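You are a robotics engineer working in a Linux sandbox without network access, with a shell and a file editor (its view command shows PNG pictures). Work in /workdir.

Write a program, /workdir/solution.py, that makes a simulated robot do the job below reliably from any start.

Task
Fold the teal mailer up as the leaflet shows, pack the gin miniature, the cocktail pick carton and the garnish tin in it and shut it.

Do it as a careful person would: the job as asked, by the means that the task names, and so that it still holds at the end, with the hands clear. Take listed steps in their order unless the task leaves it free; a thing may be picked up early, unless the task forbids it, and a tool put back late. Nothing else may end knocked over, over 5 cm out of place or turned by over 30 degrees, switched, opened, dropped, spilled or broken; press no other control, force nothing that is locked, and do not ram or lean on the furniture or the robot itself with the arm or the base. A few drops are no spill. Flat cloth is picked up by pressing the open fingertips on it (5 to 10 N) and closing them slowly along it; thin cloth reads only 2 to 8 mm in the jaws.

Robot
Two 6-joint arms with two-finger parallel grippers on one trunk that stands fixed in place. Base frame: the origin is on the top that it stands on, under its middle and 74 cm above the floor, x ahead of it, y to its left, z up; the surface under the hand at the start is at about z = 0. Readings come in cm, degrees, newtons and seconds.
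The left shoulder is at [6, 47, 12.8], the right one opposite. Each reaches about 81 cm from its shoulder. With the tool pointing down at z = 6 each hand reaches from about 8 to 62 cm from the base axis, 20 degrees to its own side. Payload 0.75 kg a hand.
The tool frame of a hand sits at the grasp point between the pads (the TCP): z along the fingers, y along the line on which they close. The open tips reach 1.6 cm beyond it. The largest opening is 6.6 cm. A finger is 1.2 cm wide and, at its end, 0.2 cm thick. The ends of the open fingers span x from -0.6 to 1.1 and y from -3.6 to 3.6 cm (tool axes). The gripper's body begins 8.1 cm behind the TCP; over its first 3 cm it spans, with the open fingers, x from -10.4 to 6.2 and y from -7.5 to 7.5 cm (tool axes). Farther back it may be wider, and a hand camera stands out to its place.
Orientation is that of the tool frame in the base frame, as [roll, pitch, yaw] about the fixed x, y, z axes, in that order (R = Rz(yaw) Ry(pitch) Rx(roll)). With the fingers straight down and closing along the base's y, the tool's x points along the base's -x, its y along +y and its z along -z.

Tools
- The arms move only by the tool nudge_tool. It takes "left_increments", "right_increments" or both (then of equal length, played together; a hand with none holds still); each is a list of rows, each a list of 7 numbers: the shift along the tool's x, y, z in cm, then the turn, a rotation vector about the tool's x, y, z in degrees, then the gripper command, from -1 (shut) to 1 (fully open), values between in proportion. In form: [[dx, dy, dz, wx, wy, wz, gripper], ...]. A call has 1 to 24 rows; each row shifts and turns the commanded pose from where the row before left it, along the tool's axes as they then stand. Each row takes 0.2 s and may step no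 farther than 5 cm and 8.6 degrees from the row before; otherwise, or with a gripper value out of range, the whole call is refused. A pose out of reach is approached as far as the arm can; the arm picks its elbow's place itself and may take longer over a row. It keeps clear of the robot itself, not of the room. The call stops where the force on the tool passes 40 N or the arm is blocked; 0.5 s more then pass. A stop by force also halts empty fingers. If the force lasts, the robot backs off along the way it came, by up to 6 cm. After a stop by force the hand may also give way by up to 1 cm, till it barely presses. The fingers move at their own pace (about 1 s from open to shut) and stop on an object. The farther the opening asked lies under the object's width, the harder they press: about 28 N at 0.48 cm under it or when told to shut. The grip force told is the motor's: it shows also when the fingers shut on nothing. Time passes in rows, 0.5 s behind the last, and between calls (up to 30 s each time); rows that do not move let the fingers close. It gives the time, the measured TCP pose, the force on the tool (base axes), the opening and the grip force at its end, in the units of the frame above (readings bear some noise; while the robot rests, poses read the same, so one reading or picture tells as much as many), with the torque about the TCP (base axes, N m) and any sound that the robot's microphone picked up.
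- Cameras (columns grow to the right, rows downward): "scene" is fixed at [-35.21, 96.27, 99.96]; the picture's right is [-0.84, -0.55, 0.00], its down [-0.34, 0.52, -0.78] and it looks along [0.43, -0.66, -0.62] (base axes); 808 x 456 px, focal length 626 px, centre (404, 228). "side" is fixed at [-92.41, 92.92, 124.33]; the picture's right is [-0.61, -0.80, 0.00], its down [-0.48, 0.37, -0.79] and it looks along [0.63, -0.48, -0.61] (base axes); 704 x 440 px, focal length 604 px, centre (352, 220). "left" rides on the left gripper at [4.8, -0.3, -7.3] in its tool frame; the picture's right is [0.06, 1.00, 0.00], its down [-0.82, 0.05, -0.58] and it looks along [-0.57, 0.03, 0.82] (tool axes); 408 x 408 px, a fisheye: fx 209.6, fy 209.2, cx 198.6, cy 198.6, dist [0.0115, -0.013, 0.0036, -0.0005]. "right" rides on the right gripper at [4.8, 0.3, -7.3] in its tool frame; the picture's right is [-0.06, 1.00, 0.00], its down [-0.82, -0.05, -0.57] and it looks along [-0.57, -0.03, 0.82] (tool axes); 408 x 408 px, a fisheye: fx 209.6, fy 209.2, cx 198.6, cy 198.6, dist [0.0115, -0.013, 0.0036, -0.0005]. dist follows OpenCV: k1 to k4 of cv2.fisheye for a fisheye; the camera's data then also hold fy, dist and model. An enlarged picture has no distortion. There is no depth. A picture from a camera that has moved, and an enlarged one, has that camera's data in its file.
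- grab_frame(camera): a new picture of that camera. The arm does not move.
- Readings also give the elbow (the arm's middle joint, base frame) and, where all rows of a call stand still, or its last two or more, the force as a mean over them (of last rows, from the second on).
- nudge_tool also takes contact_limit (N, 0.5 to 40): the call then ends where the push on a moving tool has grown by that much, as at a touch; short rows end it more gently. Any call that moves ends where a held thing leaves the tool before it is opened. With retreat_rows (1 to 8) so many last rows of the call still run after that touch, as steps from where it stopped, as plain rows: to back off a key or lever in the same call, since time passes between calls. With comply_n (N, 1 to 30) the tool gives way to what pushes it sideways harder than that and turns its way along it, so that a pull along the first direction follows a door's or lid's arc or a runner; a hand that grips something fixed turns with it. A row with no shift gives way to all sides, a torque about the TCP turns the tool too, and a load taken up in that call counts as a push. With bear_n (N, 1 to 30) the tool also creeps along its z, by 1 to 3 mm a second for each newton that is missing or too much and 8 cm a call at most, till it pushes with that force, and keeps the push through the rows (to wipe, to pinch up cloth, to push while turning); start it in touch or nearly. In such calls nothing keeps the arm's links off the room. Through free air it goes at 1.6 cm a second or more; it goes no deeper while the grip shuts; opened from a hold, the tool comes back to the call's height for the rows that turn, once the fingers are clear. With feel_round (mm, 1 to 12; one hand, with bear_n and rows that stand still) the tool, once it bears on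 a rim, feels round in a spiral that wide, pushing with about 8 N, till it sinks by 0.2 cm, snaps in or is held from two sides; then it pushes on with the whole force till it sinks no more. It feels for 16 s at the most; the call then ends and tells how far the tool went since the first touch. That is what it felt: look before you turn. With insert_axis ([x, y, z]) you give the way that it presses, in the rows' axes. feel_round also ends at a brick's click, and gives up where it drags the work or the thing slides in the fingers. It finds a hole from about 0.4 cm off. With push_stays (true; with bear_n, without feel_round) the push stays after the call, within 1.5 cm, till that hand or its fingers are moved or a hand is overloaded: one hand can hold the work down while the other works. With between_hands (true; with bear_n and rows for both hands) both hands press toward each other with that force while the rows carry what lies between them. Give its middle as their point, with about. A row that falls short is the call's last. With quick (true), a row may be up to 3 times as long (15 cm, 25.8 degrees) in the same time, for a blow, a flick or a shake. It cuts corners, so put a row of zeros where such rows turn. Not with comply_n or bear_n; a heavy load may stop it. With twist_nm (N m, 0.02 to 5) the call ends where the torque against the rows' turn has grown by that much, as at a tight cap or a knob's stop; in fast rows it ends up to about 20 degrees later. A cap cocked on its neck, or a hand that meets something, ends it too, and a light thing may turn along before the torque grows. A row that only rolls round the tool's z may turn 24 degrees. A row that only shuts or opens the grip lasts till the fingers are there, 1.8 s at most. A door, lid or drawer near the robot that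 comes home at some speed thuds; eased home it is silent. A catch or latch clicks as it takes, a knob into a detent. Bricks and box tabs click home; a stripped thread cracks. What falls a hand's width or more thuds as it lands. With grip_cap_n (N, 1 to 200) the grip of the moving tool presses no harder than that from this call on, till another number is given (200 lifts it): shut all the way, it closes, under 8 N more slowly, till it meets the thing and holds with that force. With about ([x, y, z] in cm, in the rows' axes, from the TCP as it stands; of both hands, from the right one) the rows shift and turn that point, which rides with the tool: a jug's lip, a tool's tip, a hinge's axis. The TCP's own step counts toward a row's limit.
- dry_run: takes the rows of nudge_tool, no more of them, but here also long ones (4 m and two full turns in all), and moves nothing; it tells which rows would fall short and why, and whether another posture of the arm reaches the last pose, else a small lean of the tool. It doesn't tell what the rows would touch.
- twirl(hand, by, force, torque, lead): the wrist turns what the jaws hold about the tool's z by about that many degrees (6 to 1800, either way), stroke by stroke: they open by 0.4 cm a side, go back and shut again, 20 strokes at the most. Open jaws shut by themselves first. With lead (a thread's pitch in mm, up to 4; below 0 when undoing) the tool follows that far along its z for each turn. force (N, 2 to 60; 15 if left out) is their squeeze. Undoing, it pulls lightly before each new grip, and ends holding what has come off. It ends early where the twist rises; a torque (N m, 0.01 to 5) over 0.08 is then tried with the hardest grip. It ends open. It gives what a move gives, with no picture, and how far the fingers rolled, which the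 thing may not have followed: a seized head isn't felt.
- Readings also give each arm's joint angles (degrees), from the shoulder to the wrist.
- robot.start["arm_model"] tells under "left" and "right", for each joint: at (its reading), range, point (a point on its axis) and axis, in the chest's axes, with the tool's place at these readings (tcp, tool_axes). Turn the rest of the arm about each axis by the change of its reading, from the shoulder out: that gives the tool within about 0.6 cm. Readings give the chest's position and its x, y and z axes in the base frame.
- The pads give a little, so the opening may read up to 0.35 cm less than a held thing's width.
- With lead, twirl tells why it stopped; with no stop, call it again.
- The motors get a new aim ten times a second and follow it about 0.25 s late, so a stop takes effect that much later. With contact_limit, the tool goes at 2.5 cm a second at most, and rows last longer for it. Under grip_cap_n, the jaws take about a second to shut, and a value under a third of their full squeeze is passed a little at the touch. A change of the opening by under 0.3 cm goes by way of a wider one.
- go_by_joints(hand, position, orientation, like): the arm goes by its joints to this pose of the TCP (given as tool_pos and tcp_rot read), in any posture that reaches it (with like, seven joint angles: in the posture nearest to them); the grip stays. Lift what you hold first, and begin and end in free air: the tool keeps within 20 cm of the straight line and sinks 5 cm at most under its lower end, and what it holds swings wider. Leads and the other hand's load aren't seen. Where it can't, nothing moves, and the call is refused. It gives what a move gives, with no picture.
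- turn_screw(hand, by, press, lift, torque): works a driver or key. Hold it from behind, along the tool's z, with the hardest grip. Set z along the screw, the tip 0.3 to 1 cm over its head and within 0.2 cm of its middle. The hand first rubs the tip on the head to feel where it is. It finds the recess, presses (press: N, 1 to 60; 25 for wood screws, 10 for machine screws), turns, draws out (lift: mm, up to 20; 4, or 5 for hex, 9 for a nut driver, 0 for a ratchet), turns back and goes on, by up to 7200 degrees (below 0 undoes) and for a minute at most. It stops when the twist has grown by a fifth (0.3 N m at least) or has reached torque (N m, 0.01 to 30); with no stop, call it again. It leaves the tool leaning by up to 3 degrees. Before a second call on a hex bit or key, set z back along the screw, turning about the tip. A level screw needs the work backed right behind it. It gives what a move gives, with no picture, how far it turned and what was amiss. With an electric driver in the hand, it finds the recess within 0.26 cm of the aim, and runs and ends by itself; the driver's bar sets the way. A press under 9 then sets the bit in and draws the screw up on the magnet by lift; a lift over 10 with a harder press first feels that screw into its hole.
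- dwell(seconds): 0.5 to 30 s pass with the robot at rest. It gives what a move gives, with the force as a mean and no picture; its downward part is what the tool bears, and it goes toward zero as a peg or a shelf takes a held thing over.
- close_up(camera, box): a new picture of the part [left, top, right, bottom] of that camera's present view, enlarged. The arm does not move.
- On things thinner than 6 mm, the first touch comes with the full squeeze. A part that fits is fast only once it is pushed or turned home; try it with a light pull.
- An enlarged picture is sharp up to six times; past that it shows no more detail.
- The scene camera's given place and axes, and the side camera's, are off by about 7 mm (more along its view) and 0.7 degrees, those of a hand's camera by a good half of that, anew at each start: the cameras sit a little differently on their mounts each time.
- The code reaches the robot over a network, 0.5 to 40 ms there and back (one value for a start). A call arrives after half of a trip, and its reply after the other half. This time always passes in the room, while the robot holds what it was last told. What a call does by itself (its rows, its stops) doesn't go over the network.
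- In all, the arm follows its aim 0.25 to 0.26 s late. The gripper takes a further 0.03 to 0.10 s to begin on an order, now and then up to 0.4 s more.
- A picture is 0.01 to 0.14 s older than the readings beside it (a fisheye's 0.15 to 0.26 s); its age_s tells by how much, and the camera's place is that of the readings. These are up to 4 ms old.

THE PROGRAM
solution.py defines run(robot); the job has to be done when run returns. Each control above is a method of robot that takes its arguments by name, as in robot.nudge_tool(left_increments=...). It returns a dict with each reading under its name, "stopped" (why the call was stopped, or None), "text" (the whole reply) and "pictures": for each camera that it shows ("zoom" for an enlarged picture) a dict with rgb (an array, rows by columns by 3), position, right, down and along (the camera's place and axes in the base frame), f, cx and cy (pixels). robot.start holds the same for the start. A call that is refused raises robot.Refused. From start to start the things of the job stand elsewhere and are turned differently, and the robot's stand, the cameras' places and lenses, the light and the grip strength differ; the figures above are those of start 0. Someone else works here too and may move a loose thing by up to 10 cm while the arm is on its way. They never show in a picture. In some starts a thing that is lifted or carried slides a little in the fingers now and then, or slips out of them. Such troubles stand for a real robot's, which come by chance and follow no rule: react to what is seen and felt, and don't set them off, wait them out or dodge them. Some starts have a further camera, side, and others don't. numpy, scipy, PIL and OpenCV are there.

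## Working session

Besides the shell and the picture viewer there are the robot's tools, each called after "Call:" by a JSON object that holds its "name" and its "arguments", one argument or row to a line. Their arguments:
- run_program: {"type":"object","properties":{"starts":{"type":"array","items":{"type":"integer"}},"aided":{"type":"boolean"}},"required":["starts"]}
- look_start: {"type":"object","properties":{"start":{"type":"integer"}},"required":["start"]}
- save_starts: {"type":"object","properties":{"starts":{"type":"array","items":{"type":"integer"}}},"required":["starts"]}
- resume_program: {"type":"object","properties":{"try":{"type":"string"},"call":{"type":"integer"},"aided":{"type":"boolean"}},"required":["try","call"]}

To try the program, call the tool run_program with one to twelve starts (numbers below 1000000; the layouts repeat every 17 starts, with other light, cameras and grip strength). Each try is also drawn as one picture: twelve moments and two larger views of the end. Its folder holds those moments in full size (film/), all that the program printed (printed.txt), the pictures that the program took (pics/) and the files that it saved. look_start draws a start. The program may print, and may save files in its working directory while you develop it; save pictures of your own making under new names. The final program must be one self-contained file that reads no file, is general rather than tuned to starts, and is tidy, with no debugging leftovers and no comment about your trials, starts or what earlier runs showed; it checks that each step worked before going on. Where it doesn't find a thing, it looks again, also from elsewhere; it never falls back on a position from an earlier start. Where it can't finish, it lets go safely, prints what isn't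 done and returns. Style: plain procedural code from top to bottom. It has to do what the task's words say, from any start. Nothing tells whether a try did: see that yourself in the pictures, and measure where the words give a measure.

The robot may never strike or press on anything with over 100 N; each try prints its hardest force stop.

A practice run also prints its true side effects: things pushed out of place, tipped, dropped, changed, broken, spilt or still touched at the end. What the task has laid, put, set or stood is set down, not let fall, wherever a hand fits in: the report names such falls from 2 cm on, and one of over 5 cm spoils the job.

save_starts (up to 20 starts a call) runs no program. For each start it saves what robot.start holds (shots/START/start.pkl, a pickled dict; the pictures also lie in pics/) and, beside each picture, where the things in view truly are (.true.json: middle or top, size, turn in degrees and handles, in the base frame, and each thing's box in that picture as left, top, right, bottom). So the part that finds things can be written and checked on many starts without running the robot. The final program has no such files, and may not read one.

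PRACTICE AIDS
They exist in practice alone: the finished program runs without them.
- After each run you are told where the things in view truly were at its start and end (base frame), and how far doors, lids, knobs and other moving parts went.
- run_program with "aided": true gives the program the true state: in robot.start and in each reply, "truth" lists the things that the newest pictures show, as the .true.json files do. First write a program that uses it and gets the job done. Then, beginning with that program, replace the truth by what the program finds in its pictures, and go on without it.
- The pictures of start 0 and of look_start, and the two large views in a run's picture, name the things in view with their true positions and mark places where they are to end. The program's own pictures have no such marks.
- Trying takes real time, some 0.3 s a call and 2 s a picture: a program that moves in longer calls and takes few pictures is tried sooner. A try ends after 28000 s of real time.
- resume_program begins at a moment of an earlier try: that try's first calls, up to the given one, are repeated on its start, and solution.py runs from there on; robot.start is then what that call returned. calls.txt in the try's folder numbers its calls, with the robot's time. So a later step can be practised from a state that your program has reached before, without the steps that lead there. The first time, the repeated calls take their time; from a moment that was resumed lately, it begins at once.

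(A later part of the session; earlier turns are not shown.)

```bash
cd /workdir; cat src/e_fold.py
```

```text
# ---------------------------------------------------------------- holding and shifting the mailer

def side_of(h):
    return 1 if hand_on(1) == h else -1


def pressing(u, v, azimuth, e, s, height=0.0, force=0.0):
    """The waypoint for shut fingers from side s, height above the card at (u, v), pressing with force."""
    return tip_at((u, v, 0.11 + 0.52 * cos(e) + height), astride(toward(s, azimuth), e), force=(0, 0, -force))


def bear_down(h, force):
    go(h, (*S.aim[h][:3], -0.7 * force * Z), rows=3)
    for _ in range(3):
        missing = force + 4 - S.r[h + "_ft_force"][2]
        if missing > 2:
            go(h, (*S.aim[h][:3], S.aim[h][3] - Z * min(missing, 7)), rows=2)


def hold_down(h, u, v, postures, force=15, card=None):
    """Press the card onto the table at (u, v), in the first easy one of the postures (azimuth, lean)."""
    s = side_of(h)
    posture, flip = choose(h, lambda o: [pressing(u, v, *o, s, 4), pressing(u, v, *o, s)], postures, card=card)
    travel(h, pressing(u, v, *posture, s, 4), flip)
    go(h, pressing(u, v, *posture, s, 0.4))
    settle(h, tries=1)
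    go(h, pressing(u, v, *posture, s), rows=3)
    bear_down(h, force)


def let_go(*hands, up=5):
    play({h: line(S.aim[h], shifted(S.aim[h], Z * 0.2), rows=2) + [shifted(S.aim[h], Z * up * k) for k in (0.3, 1)]
          for h in hands})


def slide_mailer(goal, force=7):
    """Press on the flat card with both hands and slide the mailer to the goal."""
    start, turn = S.box, wrap(goal[2] - S.box[2])
    n = int(max(np.linalg.norm((goal - start)[:2]) / 0.8, abs(turn) / 3, 4))
    places = [start + A(*(goal - start)[:2], turn) * i / n for i in range(n + 1)]

    def path(h, option):
        u, v, azimuth, e = option
        s, out = side_of(h), []
        for i, S.box in enumerate(places):
            out.append(pressing(u * s, v, azimuth + s * turn * (i / n - 0.5), e, s, 0, force))
        S.box = start
        return out

    paths = {}
    for h in HANDS:
        options = [(u, v, a, e) for u, v in ((17, 0), (17, -3), (11.5, 0), (11.5, -3), (11.5, -7.5), (6.5, 3), (6.5, -8))
                   for a in (0, -25, 25, -50, 50) for e in (65, 55, 78)]
        options = [o for o in options if all(np.linalg.norm((p + R @ TIP - shoulder(h))[:2]) > 20.5 for p, R, *_ in some(path(h, o), 3))]
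        path_h = path(h, choose(h, lambda o: some(path(h, o), 4), options, enough=22)[0])
        travel(h, shifted(path_h[0], Z * 4))
        paths[h] = [(*b[:3], min(1, i / 3) * (b[3] + 0.7 * force * unit_rows(b[0] - a[0])))
                    for i, (a, b) in enumerate(zip(path_h[:1] + path_h, path_h))]
    play({h: line(S.aim[h], shifted(paths[h][0], Z * 0.4)) for h in HANDS})
    play({h: line(S.aim[h], paths[h][0], rows=2) for h in HANDS})
    for i in range(1, n + 1, 3):
        play({h: paths[h][i:i + 3] for h in HANDS})
        S.box = places[min(i + 2, n)]
    let_go(*HANDS)


# ---------------------------------------------------------------- folding

def swept(*changes):
    """Points on the card in its present shape and in each of the changed ones."""
    return np.concatenate([card_points({**S.angle, **change}) for change in ({},) + changes])


def arc(hinge, d, a, r):
    """The point r from a crease on a panel that lay behind it, looking along d, and is turned up by a."""
    return A(*hinge, 0.05) - d * r * cos(a) + Z * r * sin(a)


def some(path, n=5):
    return [path[i] for i in np.linspace(0, len(path) - 1, n).astype(int)]


def approach(h, make, options, flips=(0,), after=None):
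    """Choose a posture for the path make(option), go to its start and look at the mailer from there."""
    for _ in range(3):
        option, flip = choose(h, lambda o: some(make(o)), options, flips, card=card_points({**S.angle, **(after or {})}))
        travel(h, make(option)[0], flip)
        look(h)
        if np.linalg.norm(make(option)[0][0] - S.aim[h][0]) < 1.8:
            return option
    raise GiveUp("the mailer does not stay in its place")


def place_blank(h, goal):
    for _ in range(8):
        off = A(*(goal - S.box)[:2], wrap(goal[2] - S.box[2]))
        if np.abs(off / (0.6, 2.5, 2.5)).max() < 1:
            return
        slide_mailer(S.box + off * min(1.08, 13 / np.linalg.norm(off[:2]), 38 / (abs(off[2]) + 1e-6)))
        inspect(h, first=24, shift=3)
        print('slid', S.box, angles()) #D
    raise GiveUp("the flat mailer does not slide into place")


def overhang(h):
    """The blank's place with the front wall's edge out over the table's, within the reach of the hand h."""
    return A(S.edge - 8.5, SIDE[h] * max(3, 1.4 * (S.edge - 35)), 90)


def lift_front_edge(h):
    """Hook the flat front wall's edge with the lower open finger and bend the wall up far enough to stay off the table."""
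    place_blank(h, overhang(h))
    park(h)
    s = side_of(h)
    u = 3 * s

    def path(posture):
        R, sx = lean(Y, *posture), posture[1]

        def at(a, r, z=0.0, force=NO_FORCE):
            return tip_at(arc((u, -5.35), Y, a, r) + Z * z, R, OPEN, sx, force)

        return ([at(0, 5.8, 5), at(0, 5.8, 0.45), at(0, 5.8, 0.1), at(0, 5.8, -0.1), at(0, 5.8, -0.1, -4 * Z)]
                + [at(0, 5.8 - 0.5 * k, -0.1, 13 * k * Y - (4 + 7 * k * k) * Z) for k in (0.3, 0.6, 0.8, 1, 1)]
                + [at(a, 5.3, 0, np.interp(a, [20, 50], [13, 6]) * (Y * cos(a / 2) - Z * sin(a / 2)))
                   for a in (6, 13, 21, 30, 39, 47, 52, 52)]
                + [at(52, 5.3), at(45, 7), at(50, 10)])

    hold_down(other(h), u - 1.5 * s, 4, [(a, e) for a in (-45, -30, -15) for e in (50, 58)], 17)
    posture = approach(h, path, [(e, sx) for e in (60, 67, 74, 81) for sx in (s, -s)])
    go(h, path(posture)[1])
    settle(h)
    play({h: path(posture)[2:]})
    let_go(other(h))


def push_front_over(h):
    """Card springs back by nearly half, so the wall is laid far over the floor and held there for a while."""
    def path(posture):
        R, sx = lean(Y, *posture), posture[1]
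        steps = [(45, 10), (20, 7.2), (6, 6.4), (8, 5.2), (14, 4.6)] + [(a, 4.3) for a in np.linspace(22, 162, 17)]
        return [tip_at(arc((5 * s, -5.35), Y, a, r), R, OPEN, sx, -5 * Z * (a > 150)) for a, r in steps]

    if not S.angle["front"]:
        lift_front_edge(h)
    s = side_of(h)
    park(h)
    hold_down(other(h), -6 * s, 2.5, [(a, e) for e in (50, 58) for a in (0, -15, 15, -30)],
              card=swept(*[{"front": a} for a in (60, 90, 120, 157)]))
    posture = approach(h, path, [(e, sx) for e in (66, 73, 80) for sx in (-s, s)])
    play({h: path(posture)})
    show('over',HANDS) #D
    call("dwell", seconds=8)
    play({h: path(posture)[-3:11:-1] + path(posture)[:1]})
    let_go(other(h))


def rolled_up(h, roll, pivot, p, R):
    """A box-frame place and orientation once the mailer is tilted by roll about the line pivot cm out on the side of h."""
    s = side_of(h)
    turn, pivot = rv(Y * s * roll), A(pivot * s, 0, 0)
    return pivot + turn @ (p - pivot), turn @ R


def wall_grip(h, gap=0.0, roll=0.0, pivot=8.55, u=None):
    """The waypoint for fingers astride the front wall, u from its middle, the mailer rolled up on the far side."""
    s, u = side_of(h), (5.0 if S.tray else 4.0) if u is None else u
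    return tip_at(*rolled_up(h, roll, pivot, A(s * u, -5.35, 3.5 if S.tray else 3.0), astride(toward(s), 56)), gap)


def pinches_card(h):
    print('  gap', S.r[h + "_finger_gap"]) #D
    return S.r[h + "_finger_gap"] > 0.025


def take_front_wall(h, u=None):
    park(other(h))
    approach(h, lambda _: [shifted(wall_grip(h, 3, u=u), Z * 5)], [None])
    go(h, shifted(wall_grip(h, 3, u=u), Z * 4), wall_grip(h, 3, u=u))
    settle(h, tries=1)
    grip(h, 0)
    if not pinches_card(h):
        raise GiveUp("the front wall was missed")
    S.angle["front"] = 90


def carry(h, goal, u=None):
    """Slide the mailer to the goal by the front wall that the hand holds."""
    start, turn, path = S.box, wrap(goal[2] - S.box[2]), []
    n = int(max(np.linalg.norm((goal - start)[:2]) / 1.5, abs(turn) / 4, 2))
    for k in np.arange(1, n + 1) / n:
        S.box = start + A(*(goal - start)[:2], turn) * k
        path.append(shifted(wall_grip(h, u=u), Z * 0.3 * (k < 1)))
    play({h: path})


def hold_wall(h):
    """Have the hand h hold the mailer down by its front wall, at the working place."""
    if S.holder != h:
        release_wall()
        take_front_wall(h)
        if np.abs((S.box - S.work) / (0.8, 1.5, 3)).max() > 1:
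            carry(h, S.work)
        bear_down(h, 12)
        S.holder = h


def fetch_back(h):
    """Leave the mailer standing free at the working place."""
    release_wall()
    if np.abs((S.box - S.work) / (1.5, 2.5, 5)).max() > 1:
        hold_wall(h)
        release_wall()
        park(h)


def release_wall():
    h, S.holder = S.holder, None
    if h:
        release(h)


def release(h, gap=3.0, back=5.0):
    """Stop pressing, open the fingers and draw them straight back."""
    if S.aim[h][3].any():
        go(h, shifted(S.aim[h], 0), rows=2)
    grip(h, gap)
    go(h, shifted(S.aim[h], -back * S.aim[h][1][:, 2]))


def wing_grip(h, back, lid, wing, roll, gap, out=0.0, force=NO_FORCE):
    """The waypoint for fingers that reach over the lid wing on the hand's side toward its crease, or stand out cm off."""
    s = side_of(h)
    R, t = frames({"back": back, "lid": lid, ("wing", s): wing})["wing", s]
    p = R @ A(s * 9.9, 17, HALF_CARD) + t + s * out * X
    return tip_at(*rolled_up(other(h), roll, 19.67, p, R @ lean(toward(s), 0, -SIDE[h])), gap, force=force)


def fold_back(h):
    """The other hand lifts the blank by the front wall, so that this one can take a lid wing and lead the back wall
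    over by it. The wall is held on the lifted side, where the blank's weight does not twist it in the fingers."""
    g, u, tilt = other(h), -3.5, 11.0
    back, lid = S.angle.get("back", 0), S.angle.get("lid", 0)
    keys = np.array([(0, 0, 15, tilt, 0), (18, 20, 20, 0, 0), (40, 20, 15, 0, 0), (95, -18, 0, 0, 1)] if back < 20 else
                    [(back, lid, 10, 0, 0), (95, -18, 0, 0, 1)])
    if S.box[1] * SIDE[h] > 5:
        take_front_wall(h)
        carry(h, S.lifting)
        release(h)
    take_front_wall(g, u)
    carry(g, S.lifting if back < 20 else S.work, u)
    play({g: [wall_grip(g, 0, roll, 19.67, u) for roll in np.linspace(0, keys[0, 3], 6)]})
    travel(h, wing_grip(h, *keys[0, :4], OPEN, 6), 1)
    settle(h)
    snap(h); print('  wing', truth().get(('right' if side_of(h)>0 else 'left')+' lid wing',{}).get('centre'), angles()) #D
    go(h, wing_grip(h, *keys[0, :4], OPEN), step=1.5)
    settle(h, tries=1)
    grip(h, 0)
    show('gripped',HANDS) #D
    if not pinches_card(h):
        raise GiveUp("the lid wing was missed")
    start, paths = S.box, {h: [], g: []}
    for back in np.r_[np.linspace(2, 18, 8), np.linspace(23, 95, 16)]:
        if back > keys[0, 0]:
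            back, lid, wing, roll, way = (np.interp(back, keys[:, 0], k) for k in keys.T)
            S.box = start + (S.work - start) * way
            paths[h].append(wing_grip(h, back, lid, wing, roll, 0))
            paths[g].append(wall_grip(g, 0, roll, 19.67, u))
    if play(paths, holding=True):
        raise GiveUp("the lid wing slipped from the fingers")
    bear_down(g, 12)
    poses = np.linspace((95, -18, 0), (164, -86, 0), 13)
    play({h: [wing_grip(h, *angles, 0, 0, force=-Z * np.interp(angles[0], [120, 164], [0, 8])) for angles in poses]})
    bear_down(h, 20)
    call("dwell", seconds=28)
    show('held',[h]) #D
    play({h: [wing_grip(h, *angles, 0, 0) for angles in np.linspace(poses[-1], (108, -42, 0), 12)]})
    release(h)
    release(g)


def round_ear(s, end, a, r, z):
    """The place for a finger that pushes the front (end -1) or back (1) ear to the angle a, r from its crease."""
    return A(s * 8.33, end * 5.35, z) + r * A(s * cos(a), -end * sin(a), 0) + 0.5 * A(s * sin(a), end * cos(a), 0)


def fold_front_ear(h):
    """Sweep the ear round with one finger and pinch it against the wall, so that it springs back to square."""
    hold_wall(other(h))
    s = side_of(h)
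    R = astride(toward(s), 56)

    def at(a, r=3.4, z=2.4, gap=OPEN):
        return tip_at(round_ear(s, -1, a, r, z), R, gap, 1 if R[1, 1] > 0 else -1)

    start = max(min(S.angle["front ear", s], 40) - 40, -100)
    approach(h, lambda _: [at(start, 4, 8)], [None])
    play({h: [at(start, 4, 5), at(start, 4)] + [at(a) for a in np.linspace(start + 12, 135, 18)]})
    play({h: [tip_at((4.6 * s, -5.75 + gap / 2, 2.2), R, gap) for gap in (4.5, 3.5, 2.5)]
          + [tip_at((4.6 * s, -5.0, 2.2), R, 1.1)] * 4})
    call("dwell", seconds=1.5)
    play({h: [at(a, gap=gap) for a, gap in ((160, 2.5), (145, 4), (130, 5), (115, 6), (100, 6), (85, 6))] + [at(80, z=7)]})


def fold_back_ear(h):
    """Sweep the ear round with one fingertip until it lies nearly against the wall. A low push spares the wall's fold."""
    hold_wall(other(h))
    s = side_of(h)

    def path(posture):
        e, last = posture

        def at(a, behind=0.0, back=0.0):
            R = astride(toward(s, np.interp(a, [-20, 40, 140], [8, 3, last])), np.interp(a, [-20, 50], [46, e]))
            gap = np.interp(a, [-20, 40], [5.5, 2.6])
            return tip_at(round_ear(s, 1, a, 3.9, 1.0) + Y * behind - back * R[:, 2], R, gap, 1 if R[1, 1] > 0 else -1)

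        a = min(S.angle["back ear", s], 0)
        return ([at(a, 1.8, 7), at(a, 1.8, 3.5), at(a, 1.8), at(a + 7, 0.9)] + [at(b) for b in np.linspace(a + 15, 162, 19)]
                + [at(b) for b in (155, 145, 130, 115, 100, 85)] + [at(75, 0, 2), at(70, 0, 7)])

    posture = approach(h, path, [(e, last) for e in (57, 62) for last in (60, 50)])
    play({h: path(posture)[:23]})
    call("dwell", seconds=5)
    play({h: path(posture)[23:]})
    S.angle.update(back=86, lid=-56)


def flap_path(h, sx, stops):
    """Waypoints from rows (which finger: 1 outer, -1 inner; its tip's u and z; lean; opening) for the side flap."""
    s = side_of(h)
    return [tip_at((s * u, 0, z), lean(toward(s), e, sx), gap, finger * sx) for finger, u, z, e, gap in stops]


def raise_side(h):
    """Tilt the mailer, put the lower finger under the side flap and bend the flap up and over."""
    s, g = side_of(h), other(h)
    pivot = 8.55 if S.angle.get(("outer", -s), 0) > 20 else 15
    hold_wall(g)

    def path(posture):
        e, sx = posture
        return flap_path(h, sx, [(1, 22.5, 6, e, OPEN), (1, 21.5, 1.5, e, OPEN), (1, 18.3, 1.5, e, OPEN)]
                         + [(1, 8.58 + 9.3 * cos(a), 9.3 * sin(a), e, OPEN) for a in np.arange(15, 91, 7.5)]
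                         + [(1, 8.3 + 3.7 * cos(a), 5.6 + 3.7 * sin(a), e, OPEN) for a in np.arange(100, 171, 10)])

    posture = approach(h, path, [(e, sx) for e in (58, 64, 70) for sx in (s, -s)])
    play({g: [wall_grip(g, 0, roll, pivot) for roll in (0, 3, 6, 9)]})
    play({h: path(posture)[:3]})
    play({g: [wall_grip(g, 0, roll, pivot) for roll in (6, 3, 0)], h: path(posture)[3:6]})
    bear_down(g, 12)
    play({h: path(posture)[6:]})
    show('over') #D
    call("dwell", seconds=2)
    play({h: flap_path(h, posture[1], [(1, u, z, posture[0], OPEN) for u, z in ((6, 8.5), (9, 10), (13, 11), (17, 11), (20, 11))])})


def side_wall(s, outer, top, inner):
    return {("outer", s): outer, ("top", s): top, ("inner", s): inner}


def lean_front_out(angle):
    """Tilt the held front wall outward a little. If it leans inward, the inner side wall's corner catches on it."""
    if S.holder:
        (p, R, gap, force), foot, turn = S.aim[S.holder], at_box(0, -5.35, 0), rv(Rz(S.box[2]) @ X * angle)
        go(S.holder, (foot + turn @ (p - foot), turn @ R, gap, force), rows=3)


def draw_tabs_down(h):
    """Pinch the double wall lightly and slide the fingers down it, which draws the tabs into the floor's slots."""
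    p, R = shifted(S.aim[h], (pose(h)[0] - S.aim[h][0]) * [1, 1, 0])[:2]
    for squeeze in (15, 19, 19):
        for down, force in ((0, 0), (0.2, 0.9), (0.4, 1.3), (0.7, 1.5)):
            if S.clicks < 2:
                go(h, (p - Z * down, R, 0, -force * squeeze * Z), rows=2, grip_cap_n=squeeze)
                side('drawn',side_of(h),h) #D
        if S.clicks < 2:
            go(h, (*S.aim[h][:2], 1.0, NO_FORCE), (p, R, 1.0, NO_FORCE), rows=3)
            lean_front_out(1.5)
    release(h, 2.5, 7)


def roll_inner_wall(h):
    """The outer finger stands the outer wall up while the inner one turns the inner wall down and pinches it home."""
    hold_wall(other(h))
    s = side_of(h)
    curled = S.angle["inner", s] > 30

    def path(posture):
        e, sx = posture
        if curled:
            over = [(1, 18, 8, 50, OPEN), (1, 17, 3.6, 50, OPEN), (1, 8.7, 3.6, 50, OPEN)]
            down = [(5.1, 6.6, 50, 4.7), (5.0, 5.0, 67, 4.0), (5.1, 3.6, 77, 3.7), (5.5, 2.4, 85, 3.2), (6.2, 1.6, 90, 2.5)]
        else:
            over = [(-1, 16, 12, e, 4.6), (-1, 16, 7.8, e, 4.6), (-1, 12, 7.8, e, 4.6), (-1, 9.5, 8.3, e, 4.6),
                    (-1, 7.2, 8.4, e, 4.8), (-1, 5.2, 7.3, e, 5.0)]
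            down = [(4.6, 5.9, 70, 5.1), (4.4, 4.6, 78, 5.0), (4.6, 3.2, 85, 4.7), (5.1, 2.1, 90, 4.1), (5.8, 1.5, 90, 3.4),
                    (6.4, 1.4, 90, 2.8)]
        home = [(7.2, 1.4, 90, 1.8), (7.9, 1.4, 90, 0.9), (8.4, 1.4, 90, 0), (8.4, 1.4, 90, 0)]
        return flap_path(h, sx, over + [(-1, *row) for row in down + home])

    posture = approach(h, path, [(e, sx) for e in (62, 68) for sx in (s, -s)], after=side_wall(s, 90, 90, 90))
    lean_front_out(1.8)
    stops = path(posture)
    for part in (stops[:-8], stops[-8:]):
        go(h, *part, rows=2, step=1.5 if curled else 3)
    side('rolled',s,h) #D
    draw_tabs_down(h)


def click_tabs(h):
    """Press on the inner edge of the side wall's top until both tabs have clicked into the floor. Where they stand
    beside their slots, pinch the double wall together once more."""
    s = side_of(h)
    if S.angle["outer", s] < 90:
        return roll_inner_wall(h)

    def at(z, force=0.0):
        return tip_at((8.2 * s, 0, z), astride(toward(s), 99), 0, force=(0, 0, -force))

    def pinch(sx):
        return flap_path(h, sx, [(-1, 6.8, 8, 90, 3), (-1, 6.8, 1.4, 90, 3), (-1, 8.4, 1.4, 90, 0), (-1, 8.4, 1.4, 90, 0)])

    release_wall()
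    park(other(h))
    approach(h, lambda _: [at(9)], [None])
    go(h, at(6))
    settle(h)
    for force in (0, 5, 10, 15):
        if S.clicks < 2:
            go(h, at(5.5, force), rows=2)
    side('pressed',s,h) #D
    let_go(h)
    if S.clicks < 2:
        stops = pinch(approach(h, pinch, (s, -s)))
        go(h, stops[1])
        go(h, *stops[2:], rows=4)
        draw_tabs_down(h)
```

```bash
cd /workdir; cat src/d_survey.py src/f_pack.py
```

```text
# ---------------------------------------------------------------- finding the blank

GRID = 0.5
LOOKOUTS = ((65, 24, 30), (110, 38, 30), (20, 22, 22), (40, 30, 48))


def from_above(c, image, centre, half, z=0.0):
    """An image of the camera c laid out on the level z: rows along x, columns along y; zero where it is not seen."""
    x, y = (centre[i] + np.arange(-half, half + 0.01, GRID) for i in (0, 1))
    P = np.stack(np.broadcast_arrays(x[:, None], y[None, :], z), -1)
    ahead = unit_rows(P - c["at"][0]) @ c["at"][1][:, 2] > 0.35
    return sample(image, project(c, c["at"], P)) * ahead


def blank_pattern(yaw):
    """The flat blank from above: 1 on the card, -1 on a band round it."""
    n = int(31 / GRID)
    card = np.zeros((2 * n + 1, 2 * n + 1), np.uint8)
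    for *_, outline in PANELS.values():
        corners = (np.asarray(outline, float) @ Rz(yaw)[:2, :2].T / GRID + n)[:, ::-1]
        cv2.fillPoly(card, [np.round(8 * corners).astype(np.int32)], 1, shift=3)
    return np.float32((2.0 * card - cv2.dilate(card, np.ones((11, 11), np.uint8))) / card.sum())


def match_blank(c, centre, within, yaws):
    """How well, and where, the flat blank's shape fits the picture best."""
    teal = teal_score(c)
    top = from_above(c, np.float32(teal > 14) - np.float32(teal < -12), centre, within + 31).astype(np.float32)
    best = (-9, None)
    for yaw in yaws:
        _, score, _, (j, i) = cv2.minMaxLoc(cv2.matchTemplate(top, blank_pattern(yaw), cv2.TM_CCORR))
        if score > best[0]:
            best = (score, A(centre[0] - within + i * GRID, centre[1] - within + j * GRID, wrap(yaw)))
    return best


def lookout(h, azimuth=65, x=24, y=30):
    """A high place beside the work, the camera turned to the middle by azimuth."""
    return A(x, y * SIDE[h], 31), Rz(-azimuth * SIDE[h]) @ DOWN, OPEN, NO_FORCE


def park(*hands):
    for h in hands:
        if np.linalg.norm(S.aim[h][0] - lookout(h)[0]) > 0.5:
            travel(h, lookout(h))


def find_blank():
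    S.box = A(99, 0, 0)
    for where in LOOKOUTS:
        play({h: swing_route(h, lookout(h, *where)) for h in HANDS})
        views = [snap(camera) for camera in ("left", "right", "scene")]
        score, S.box = max((match_blank(c, (20, 0), 45, range(0, 360, 5)) for c in views), key=lambda m: m[0])
        if score > 0.7:
            return views
    raise GiveUp("the flat mailer was not found")


def study_blank(c):
    """Find the blank's edges in a picture from a camera whose pose is only roughly known."""
    score, box = match_blank(c, S.box, 8, S.box[2] + np.arange(-14, 15, 2))
    if score < 0.3:
        return False
    turn = Rz(S.box[2] - box[2])
    c["at"] = A(*S.box[:2], 0) + turn @ (c["at"][0] - A(*box[:2], 0)), turn @ c["at"][1]
    aligned = align_camera(c, S.box, 12)
    if aligned:
        c["at"], c["found"] = aligned
    return bool(aligned)


def calibrate_arms():
    """Let each hand look at the blank from several sides, and learn from that where hands and cameras truly are."""
    views = []
    for h in HANDS:
        p = at_box(0, 2, 13)
        d = unit((p - shoulder(h)) * [1, 1, 0])
        across = np.cross(Z, d)
        for back, tilt, azimuth, roll in ((6, 0, 0, 0), (8, 35, 90, 70), (2, 35, 0, 30), (8, 35, 270, -70), (12, 25, 180, -20)):
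            R = rv((across * cos(azimuth) + d * sin(azimuth)) * -tilt) @ tool(-Z, Rz(roll) @ across)
            places = [(p - d * (back + more), R, OPEN, NO_FORCE) for more in range(0, 40, 2)]
            travel(h, choose(h, lambda w: [w], places, enough=12)[0])
            play({h: [S.aim[h]]})
            c = snap(h)
            if study_blank(c):
                views.append(c)
        travel(h, lookout(h))
    if min(sum(c["hand"] == h for c in views) for h in HANDS) < 3:
        raise GiveUp("the hands' cameras do not see the flat mailer well enough")
    calibrate(views)
    for c in views:
        c["at"] = hand_camera(c["hand"], c["q"])
    for camera in S.fixed_cameras:
        c = snap(camera)
        if study_blank(c):
            S.fixed[camera] = c["at"]
            views.append(c)
    return views


def viewpoint(h, v=3.0, azimuth=0, e=62, distance=17):
    """A place from which the hand's camera, turned to the hand's own side, sees the whole mailer past the fingers."""
    s = side_of(h)
    d = toward(s, azimuth)
    R = tool(d * cos(e) - Z * sin(e), np.cross(d, Z))
    return tip_at(A(0, v, 3) - distance * R[:, 2], R, OPEN)


def inspect(h, **options):
    """Look at the mailer from its side; once more from a new place if it is not where it was expected."""
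    for _ in range(2):
        expected = S.box
        travel(h, choose(h, lambda w: [w], [viewpoint(h, e=e, distance=d) for d in (17, 21, 14) for e in (62, 72, 52)])[0])
        c = look(h, **options)
        if np.linalg.norm((S.box - expected)[:2]) < 6:
            break
    return c


def check_shape(h, shapes):
    """Look which of the shapes the mailer has now, and note it. True if it is the first."""
    S.angle.update(shapes[0])
    shape = shape_seen([inspect(h)] + [snap(camera) for camera in S.fixed], shapes)
    S.angle.update(shape)
    show(f'check {"ok" if shape is shapes[0] else shape}') #D
    return shape is shapes[0]


def table_edge(views):
    """The x at which the table ends ahead of the robot; far away if no edge is seen."""
    votes, table = 0, 0
    for c in views:
        kind, value = colours(c), c["rgb"].max(2)
        dark = ~kind["wood"] & ~kind["teal"] & (value < 0.62 * np.median(value[kind["wood"]])) if kind["wood"].any() else 0 * value
        wood, dark = (from_above(c, np.float32(image), (45, 0), 35) for image in (kind["wood"], dark))
        votes = np.maximum(votes, wood[:-8] * wood[2:-6] * wood[3:-5] * dark[4:-4] * dark[5:-3] * dark[8:]).astype(np.float32)
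        table = table + wood
    votes = ndi.maximum_filter1d(votes, 3, axis=0).sum(1) + votes.sum(1)
    seen = table.sum(1)
    votes *= [seen[i + 8:i + 20].mean() < 0.4 * seen[max(0, i - 12):i + 1].mean() for i in range(len(votes))]
    print('  edge votes', votes.max() * GRID / 2) #D
    return 10 + GRID * (votes.argmax() + 3.5) if votes.max() * GRID > 16 else 80


def on_leaflet(across, up):
    """Points on a grid over the leaflet's leaning board, from the middle of its foot: x away from the robot."""
    return np.array([(19.3 * k, 21 * t, 26.5 * k) for t in across for k in up])


def find_leaflet(views):
    """Points all over the leaflet if it stands on the table ahead, else none."""
    board = on_leaflet(np.linspace(-0.96, 0.96, 9), np.linspace(0.02, 0.97, 6))
    around = np.r_[on_leaflet((-1.05, 1.05), np.linspace(0.1, 1, 6)), on_leaflet(np.linspace(-1, 1, 7), (1.05,)),
                   on_leaflet(np.linspace(-1, 1, 12), (0,)) - X]
    images = []
    for c in views:
        kind, value = colours(c), c["rgb"].max(2)
        white = kind["white"] & (value > 0.75 * np.median(value[kind["wood"]] if kind["wood"].any() else value))
        images.append(np.float32(white) - np.float32(kind["wood"]))

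    def fit(places, yaw, blur):
        W = places[:, None] + np.r_[board, around] @ Rz(yaw).T
        seen = sum(sample(cv2.blur(image, (blur, blur)), project(c, c["at"], W)) for c, image in zip(views, images))
        scores = (seen[:, :len(board)].mean(1) - 0.5 * seen[:, len(board):].mean(1)) / len(views)
        return scores.max(), A(*places[scores.argmax(), :2], yaw)

    place = A(45, 0, 0)
    for reach, step, blur in (((18, 45, 48), 3, 11), ((4, 4, 8), 1, 5), ((1.5, 1.5, 3), 0.5, 3)):
        x, y, yaws = (place[i] + np.arange(-reach[i], reach[i] + 0.1, step * (1, 1, 2)[i]) for i in range(3))
        places = np.stack(np.meshgrid(x, y, 0), -1).reshape(-1, 3)
        score, place = max((fit(places, yaw, blur) for yaw in yaws), key=lambda trial: trial[0])
    print('leaflet', round(score, 2), place) #D
    P = on_leaflet(np.linspace(-1, 1, 29), np.linspace(0, 1, 17)) @ Rz(place[2]).T + A(*place[:2], 0)
    return P if score > 0.3 else P[:0]


# ---------------------------------------------------------------- handling the things

GRIP_AT = {GIN: -0.7, CARTON: 0.0, TIN: 0.0}
FLOOR = 2 * HALF_CARD


def hand_for(place):
    return "left" if place[1] > 0 else "right"


def find_things(names):
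    """Look for things all over the table, from other places too if they are not seen at once."""
    for where in LOOKOUTS:
        for h in HANDS:
            travel(h, lookout(h, *where))
        views = [snap(camera) for camera in (*HANDS, *S.fixed_cameras)]
        for name in list(names):
            quality, place = max((spot_thing(c, name) for c in views), key=lambda m: m[0])
            print('found', name[:3], round(quality, 2), place, truth().get(name, {}).get('centre')) #D
            if quality > 0.55:
                S.place[name], names = place, [n for n in names if n != name]
        if not names:
            return
    raise GiveUp("the %s was not found" % names[0])


def over_thing(name, place, turn, z, gap):
    """The waypoint for upright fingers on both sides of a thing whose underside is at the height z."""
    R = Rz(place[2] + turn) @ DOWN
    return A(*place[:2], z + 0.4) + Rz(place[2]) @ X * GRIP_AT[name] - R @ TIP, R, gap, NO_FORCE


def look_at(name, h):
    """Bring a thing's place up to date from above it. Returns how far that has changed, or None if it is not there."""
    old = S.place[name]
    quality, new = spot_thing(snap(h), name, old, 14)
    print(' ', name[:3], round(quality, 2), new, truth().get(name, {}).get('centre')) #D
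    if quality < 0.45:
        return None
    turn = {GIN: wrap(new[2] - old[2]), CARTON: wrap(2 * (new[2] - old[2])) / 2, TIN: 0}[name]
    S.place[name] = A(*new[:2], old[2] + turn)
    return np.linalg.norm((new - old)[:2]) + abs(turn) / 12


def lower(h, w):
    """Go down gently to w. Returns how far above it the hand has come to rest."""
    go(h, w, step=0.5, contact_limit=16)
    return (pose(h)[0] - w[0])[2]


def holds(name, h):
    return abs(S.r[h + "_finger_gap"] - WIDTH[name] + 0.15) < 0.5


def packed_at(place):
    return S.tray and (np.abs(in_box(A(*place[:2], 0))[:2]) < (7.5, 4.5)).all()


def free_places(name, clear, turns=(0, 30, -30, 60, -60)):
    """Places on a thing's side of the table for which clear(its outline) holds, the nearest first."""
    old = S.place[name]
    h = hand_for(old)
    others = np.concatenate([thing_points(n, place) for n, place in S.place.items() if n != name])
    spots = [A(x, y * SIDE[h], old[2] + d) for x in np.arange(2, min(S.edge, 40) - 5.5, 2)
             for y in np.arange(max(56, abs(old[1]) + 2), 21, -2) for d in (turns[:1] if name == TIN else turns)]
    return [p for p in sorted(spots, key=lambda p: np.linalg.norm((p - old) * [1, 1, 0.07]))
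            if np.linalg.norm((p - shoulder(h))[:2]) > 19.3 and cdist([[*p[:2], 2]], others).min() > 5.5
            and cdist(thing_points(name, p), others).min() > 2.2 and clear(thing_points(name, p) + [0.5, -1.2 * SIDE[h], 0])]


def draw_out(name, h):
    """Press on a thing that lies too near the arm's base to be gripped from above, and slide it out."""
    card = np.r_[swept()[:, :2], [S.box[:2]]]
    goals = free_places(name, lambda P: cdist(P[:, :2], card).min() > 2, (0,))
    if not goals:
        raise GiveUp("there is no room to draw the %s out" % name)
    R = astride(unit((shoulder(h) - A(*S.place[name][:2], 0)) * [1, 1, 0]), 66) @ Rz(180)

    def at(place, z, force=NO_FORCE):
        return A(*place[:2], HEIGHT[name] + 0.25 + z) - R @ TIP, R, 0, force

    travel(h, (*at(S.place[name], 7)[:2], OPEN, NO_FORCE))
    play({h: [S.aim[h]]})
    if look_at(name, h) is not None:
        start, goal = S.place[name], goals[0]
        go(h, at(start, 3), at(start, 0.5), rows=4)
        settle(h, tries=1)
        go(h, at(start, -0.1, -8 * Z), rows=3)
        for k in (0.33, 0.67, 1):
            go(h, at(start + (goal - start) * k, -0.1, 3 * unit((goal - start) * [1, 1, 0]) - 8 * Z), step=0.8)
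        let_go(h)
        S.place[name] = A(*goal[:2], start[2])
        show('drawn out',[h]) #D


def pick(name):
    """Take a thing and lift it a little. Returns the hand and its turn against the thing's heading."""
    for _ in range(8):
        h = hand_for(S.place[name])
        if np.linalg.norm((S.place[name] - shoulder(h))[:2]) < 18:
            draw_out(name, h)
        gap = WIDTH[name] + 1.2 if packed_at(S.place[name]) else OPEN

        def over(z, turn):
            return over_thing(name, S.place[name], turn, z, gap)

        turns = sorted(range(0, 360, 30 if name == TIN else 180), key=lambda t: abs(wrap(S.place[name][2] + t + 45 * SIDE[h])))
        turn = choose(h, lambda t: [over(0, t), over(8, t)], turns)[0]
        travel(h, over(8, turn))
        play({h: [S.aim[h]]})
        change = look_at(name, h)
        if change is None:
            find_things([name])
        elif change < 4 and np.linalg.norm((S.place[name] - shoulder(h))[:2]) > 17.5:
            go(h, over(2.8, turn))
            settle(h)
            change = look_at(name, h)
            if change is not None and change < 1:
                go(h, over(2.3, turn))
                if lower(h, over(0, turn)) < 0.7:
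                    grip(h, 0)
                    if holds(name, h) and not go(h, shifted(S.aim[h], Z * 1.3), holding=True) and holds(name, h):
                        return h, turn
                    grip(h, gap)
                show('missed',[h]) #D
            go(h, shifted(S.aim[h], Z * 6))
    raise GiveUp("the %s could not be picked up" % name)


def carry_thing(name, h, w):
    """Carry the held thing to w, close above the table unless something lies on the way. Returns whether it is still held."""
    direct = [fk(h, q) for q in joint_line(h, *(ik(h, *end[:2], read_joints(h)) for end in (S.aim[h], w)), 2)]
    others = [thing_points(n, place)[:, :2] for n, place in S.place.items() if n != name and not packed_at(place)]

    def path(nearer):
        """The way that passes so many cm nearer to the arm's base, and so farther from the mailer."""
        steps = [S.aim[h]]
        for k, (p, R) in zip(np.linspace(0, 1, len(direct)), direct):
            out = (p - shoulder(h)) * [1, 1, 0]
            steps.append((p - unit(out) * np.clip(np.linalg.norm(out) - 20, 0, nearer * min(1, 4 * k, 4 - 4 * k)), R, 0, NO_FORCE))
        z = 3.3 if others and cdist([p[:2] for p, *_ in steps], np.concatenate(others)).min() < 6.5 else 1.3
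        return [shifted(step, Z * (z + 0.4 + TIP[2] - step[0][2])) for step in steps]

    nearer = max((0, 3, 6, 9, 12), key=lambda nearer: min(20, ease(h, path(nearer)[1:])))
    print('  carry', nearer, round(ease(h, path(nearer)[1:]))) #D
    return not go(h, *path(nearer), w, step=4, turn=8, holding=True) and holds(name, h)


def drop_off(h, name):
    grip(h, WIDTH[name] + 0.6)
    go(h, shifted(S.aim[h], Z * 8), step=2)
    grip(h, OPEN)


def let_everything_go():
    """Set down what a hand still carries, open the fingers and draw them back."""
    S.holder = None
    for h in HANDS:
        try:
            if S.aim[h][2] < 0.1 and S.r[h + "_finger_gap"] > 3:
                lower(h, shifted(S.aim[h], Z * (0.3 + TIP[2] - S.aim[h][0][2])))
                release(h, min(OPEN, S.r[h + "_finger_gap"] + 0.8), 8)
            elif S.aim[h][0][2] < 25:
                release(h, max(3.0, S.aim[h][2]), 6)
        except GiveUp:
            pass


def back_off():
    """Let go with both hands, take them out of the way, and look where the mailer is."""
    let_everything_go()
    park(*HANDS)
    locate(*HANDS, first=18, shift=2)


def set_aside(name, clear):
    """Move a thing to the nearest free place for which clear(its outline) holds."""
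    for _ in range(4):
        h, turn = pick(name)
        spot = choose(h, lambda p: [over_thing(name, p, turn, z, OPEN) for z in (0, 8)], free_places(name, clear)[:40])[0]
        held = carry_thing(name, h, over_thing(name, spot, turn, 1.3, 0))
        if held:
            lower(h, over_thing(name, spot, turn, -0.1, 0))
            S.place[name] = spot
        drop_off(h, name)
        if look_at(name, h) is None:
            find_things([name])
        if clear(thing_points(name, S.place[name])):
            return
    raise GiveUp("the %s could not be moved out of the way" % name)


def slip_in_hand(c, name, h, place, z):
    """How far the held thing lies from where the grip should have it (base frame), from the hand's picture."""
    (p, R), (q, Q) = pose(h), S.aim[h][:2]
    turn = R @ Q.T
    origin, axes = p + turn @ (A(*place[:2], z) - q), turn @ Rz(place[2])
    x, quality = fit_thing(c, c["at"], name, lambda x: (axes @ rv(Y * x[2]), origin + R[:, 0] * x[0] + Z * x[1]), A(0.5, 0.3, 4))
    print('  slip', x, round(quality, 2)) #D
    return Q[:, 0] * x[0] * (quality > 0.3)


def put_in(name, h, turn, u, z):
    """Set the held thing down in the tray, u from its middle, on what is z high. Returns whether that worked."""
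    s = side_of(h)

    def spot(u):
        return A(*at_box(u, 0.25, 0)[:2], S.box[2] - 90 - turn)

    def over(u, z, slip=0.0):
        return shifted(over_thing(name, spot(u), turn, z, 0), -slip)

    if not carry_thing(name, h, over(21 * s, 2.0)):
        return False
    expected = S.box
    locate(other(h))
    if np.abs((S.box - expected) / (2.5, 2.5, 8)).max() > 1 or go(h, over(15 * s, 6.8), over(u, 6.8), holding=True):
        return False
    for _ in range(3):
        settle(h)
        meant = spot(u)
        c = locate(h)[0]
        if not holds(name, h):
            return False
        slip = slip_in_hand(c, name, h, meant, 6.8)
        go(h, over(u, 5.8, slip))
        settle(h)
        if lower(h, over(u, z - 0.1, slip)) < 1.1:
            break
        show('blocked', [h]) #D
        go(h, over(u, 6.8), step=1.5)
    else:
        raise GiveUp("the %s does not go into the tray" % name)
    drop_off(h, name)
    quality, S.place[name] = spot_thing(locate(h)[0], name, spot(u), 6, z)
    print('packed', name[:3], round(quality, 2), in_box(A(*S.place[name][:2], 0)), truth().get(name, {}).get('foot_top_z')) #D
    return quality > 0.3 and np.linalg.norm((S.place[name] - spot(u))[:2]) < 1.3


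def pack(name, u, z):
    for _ in range(5):
        try:
            fetch_back("left" if S.box[1] > 0 else "right")
            h, turn = pick(name)
            if put_in(name, h, turn, u, z):
                return park(h)
        except GiveUp:
            why() #D
        back_off()
        find_things([name])
    raise GiveUp("the %s could not be packed" % name)
```

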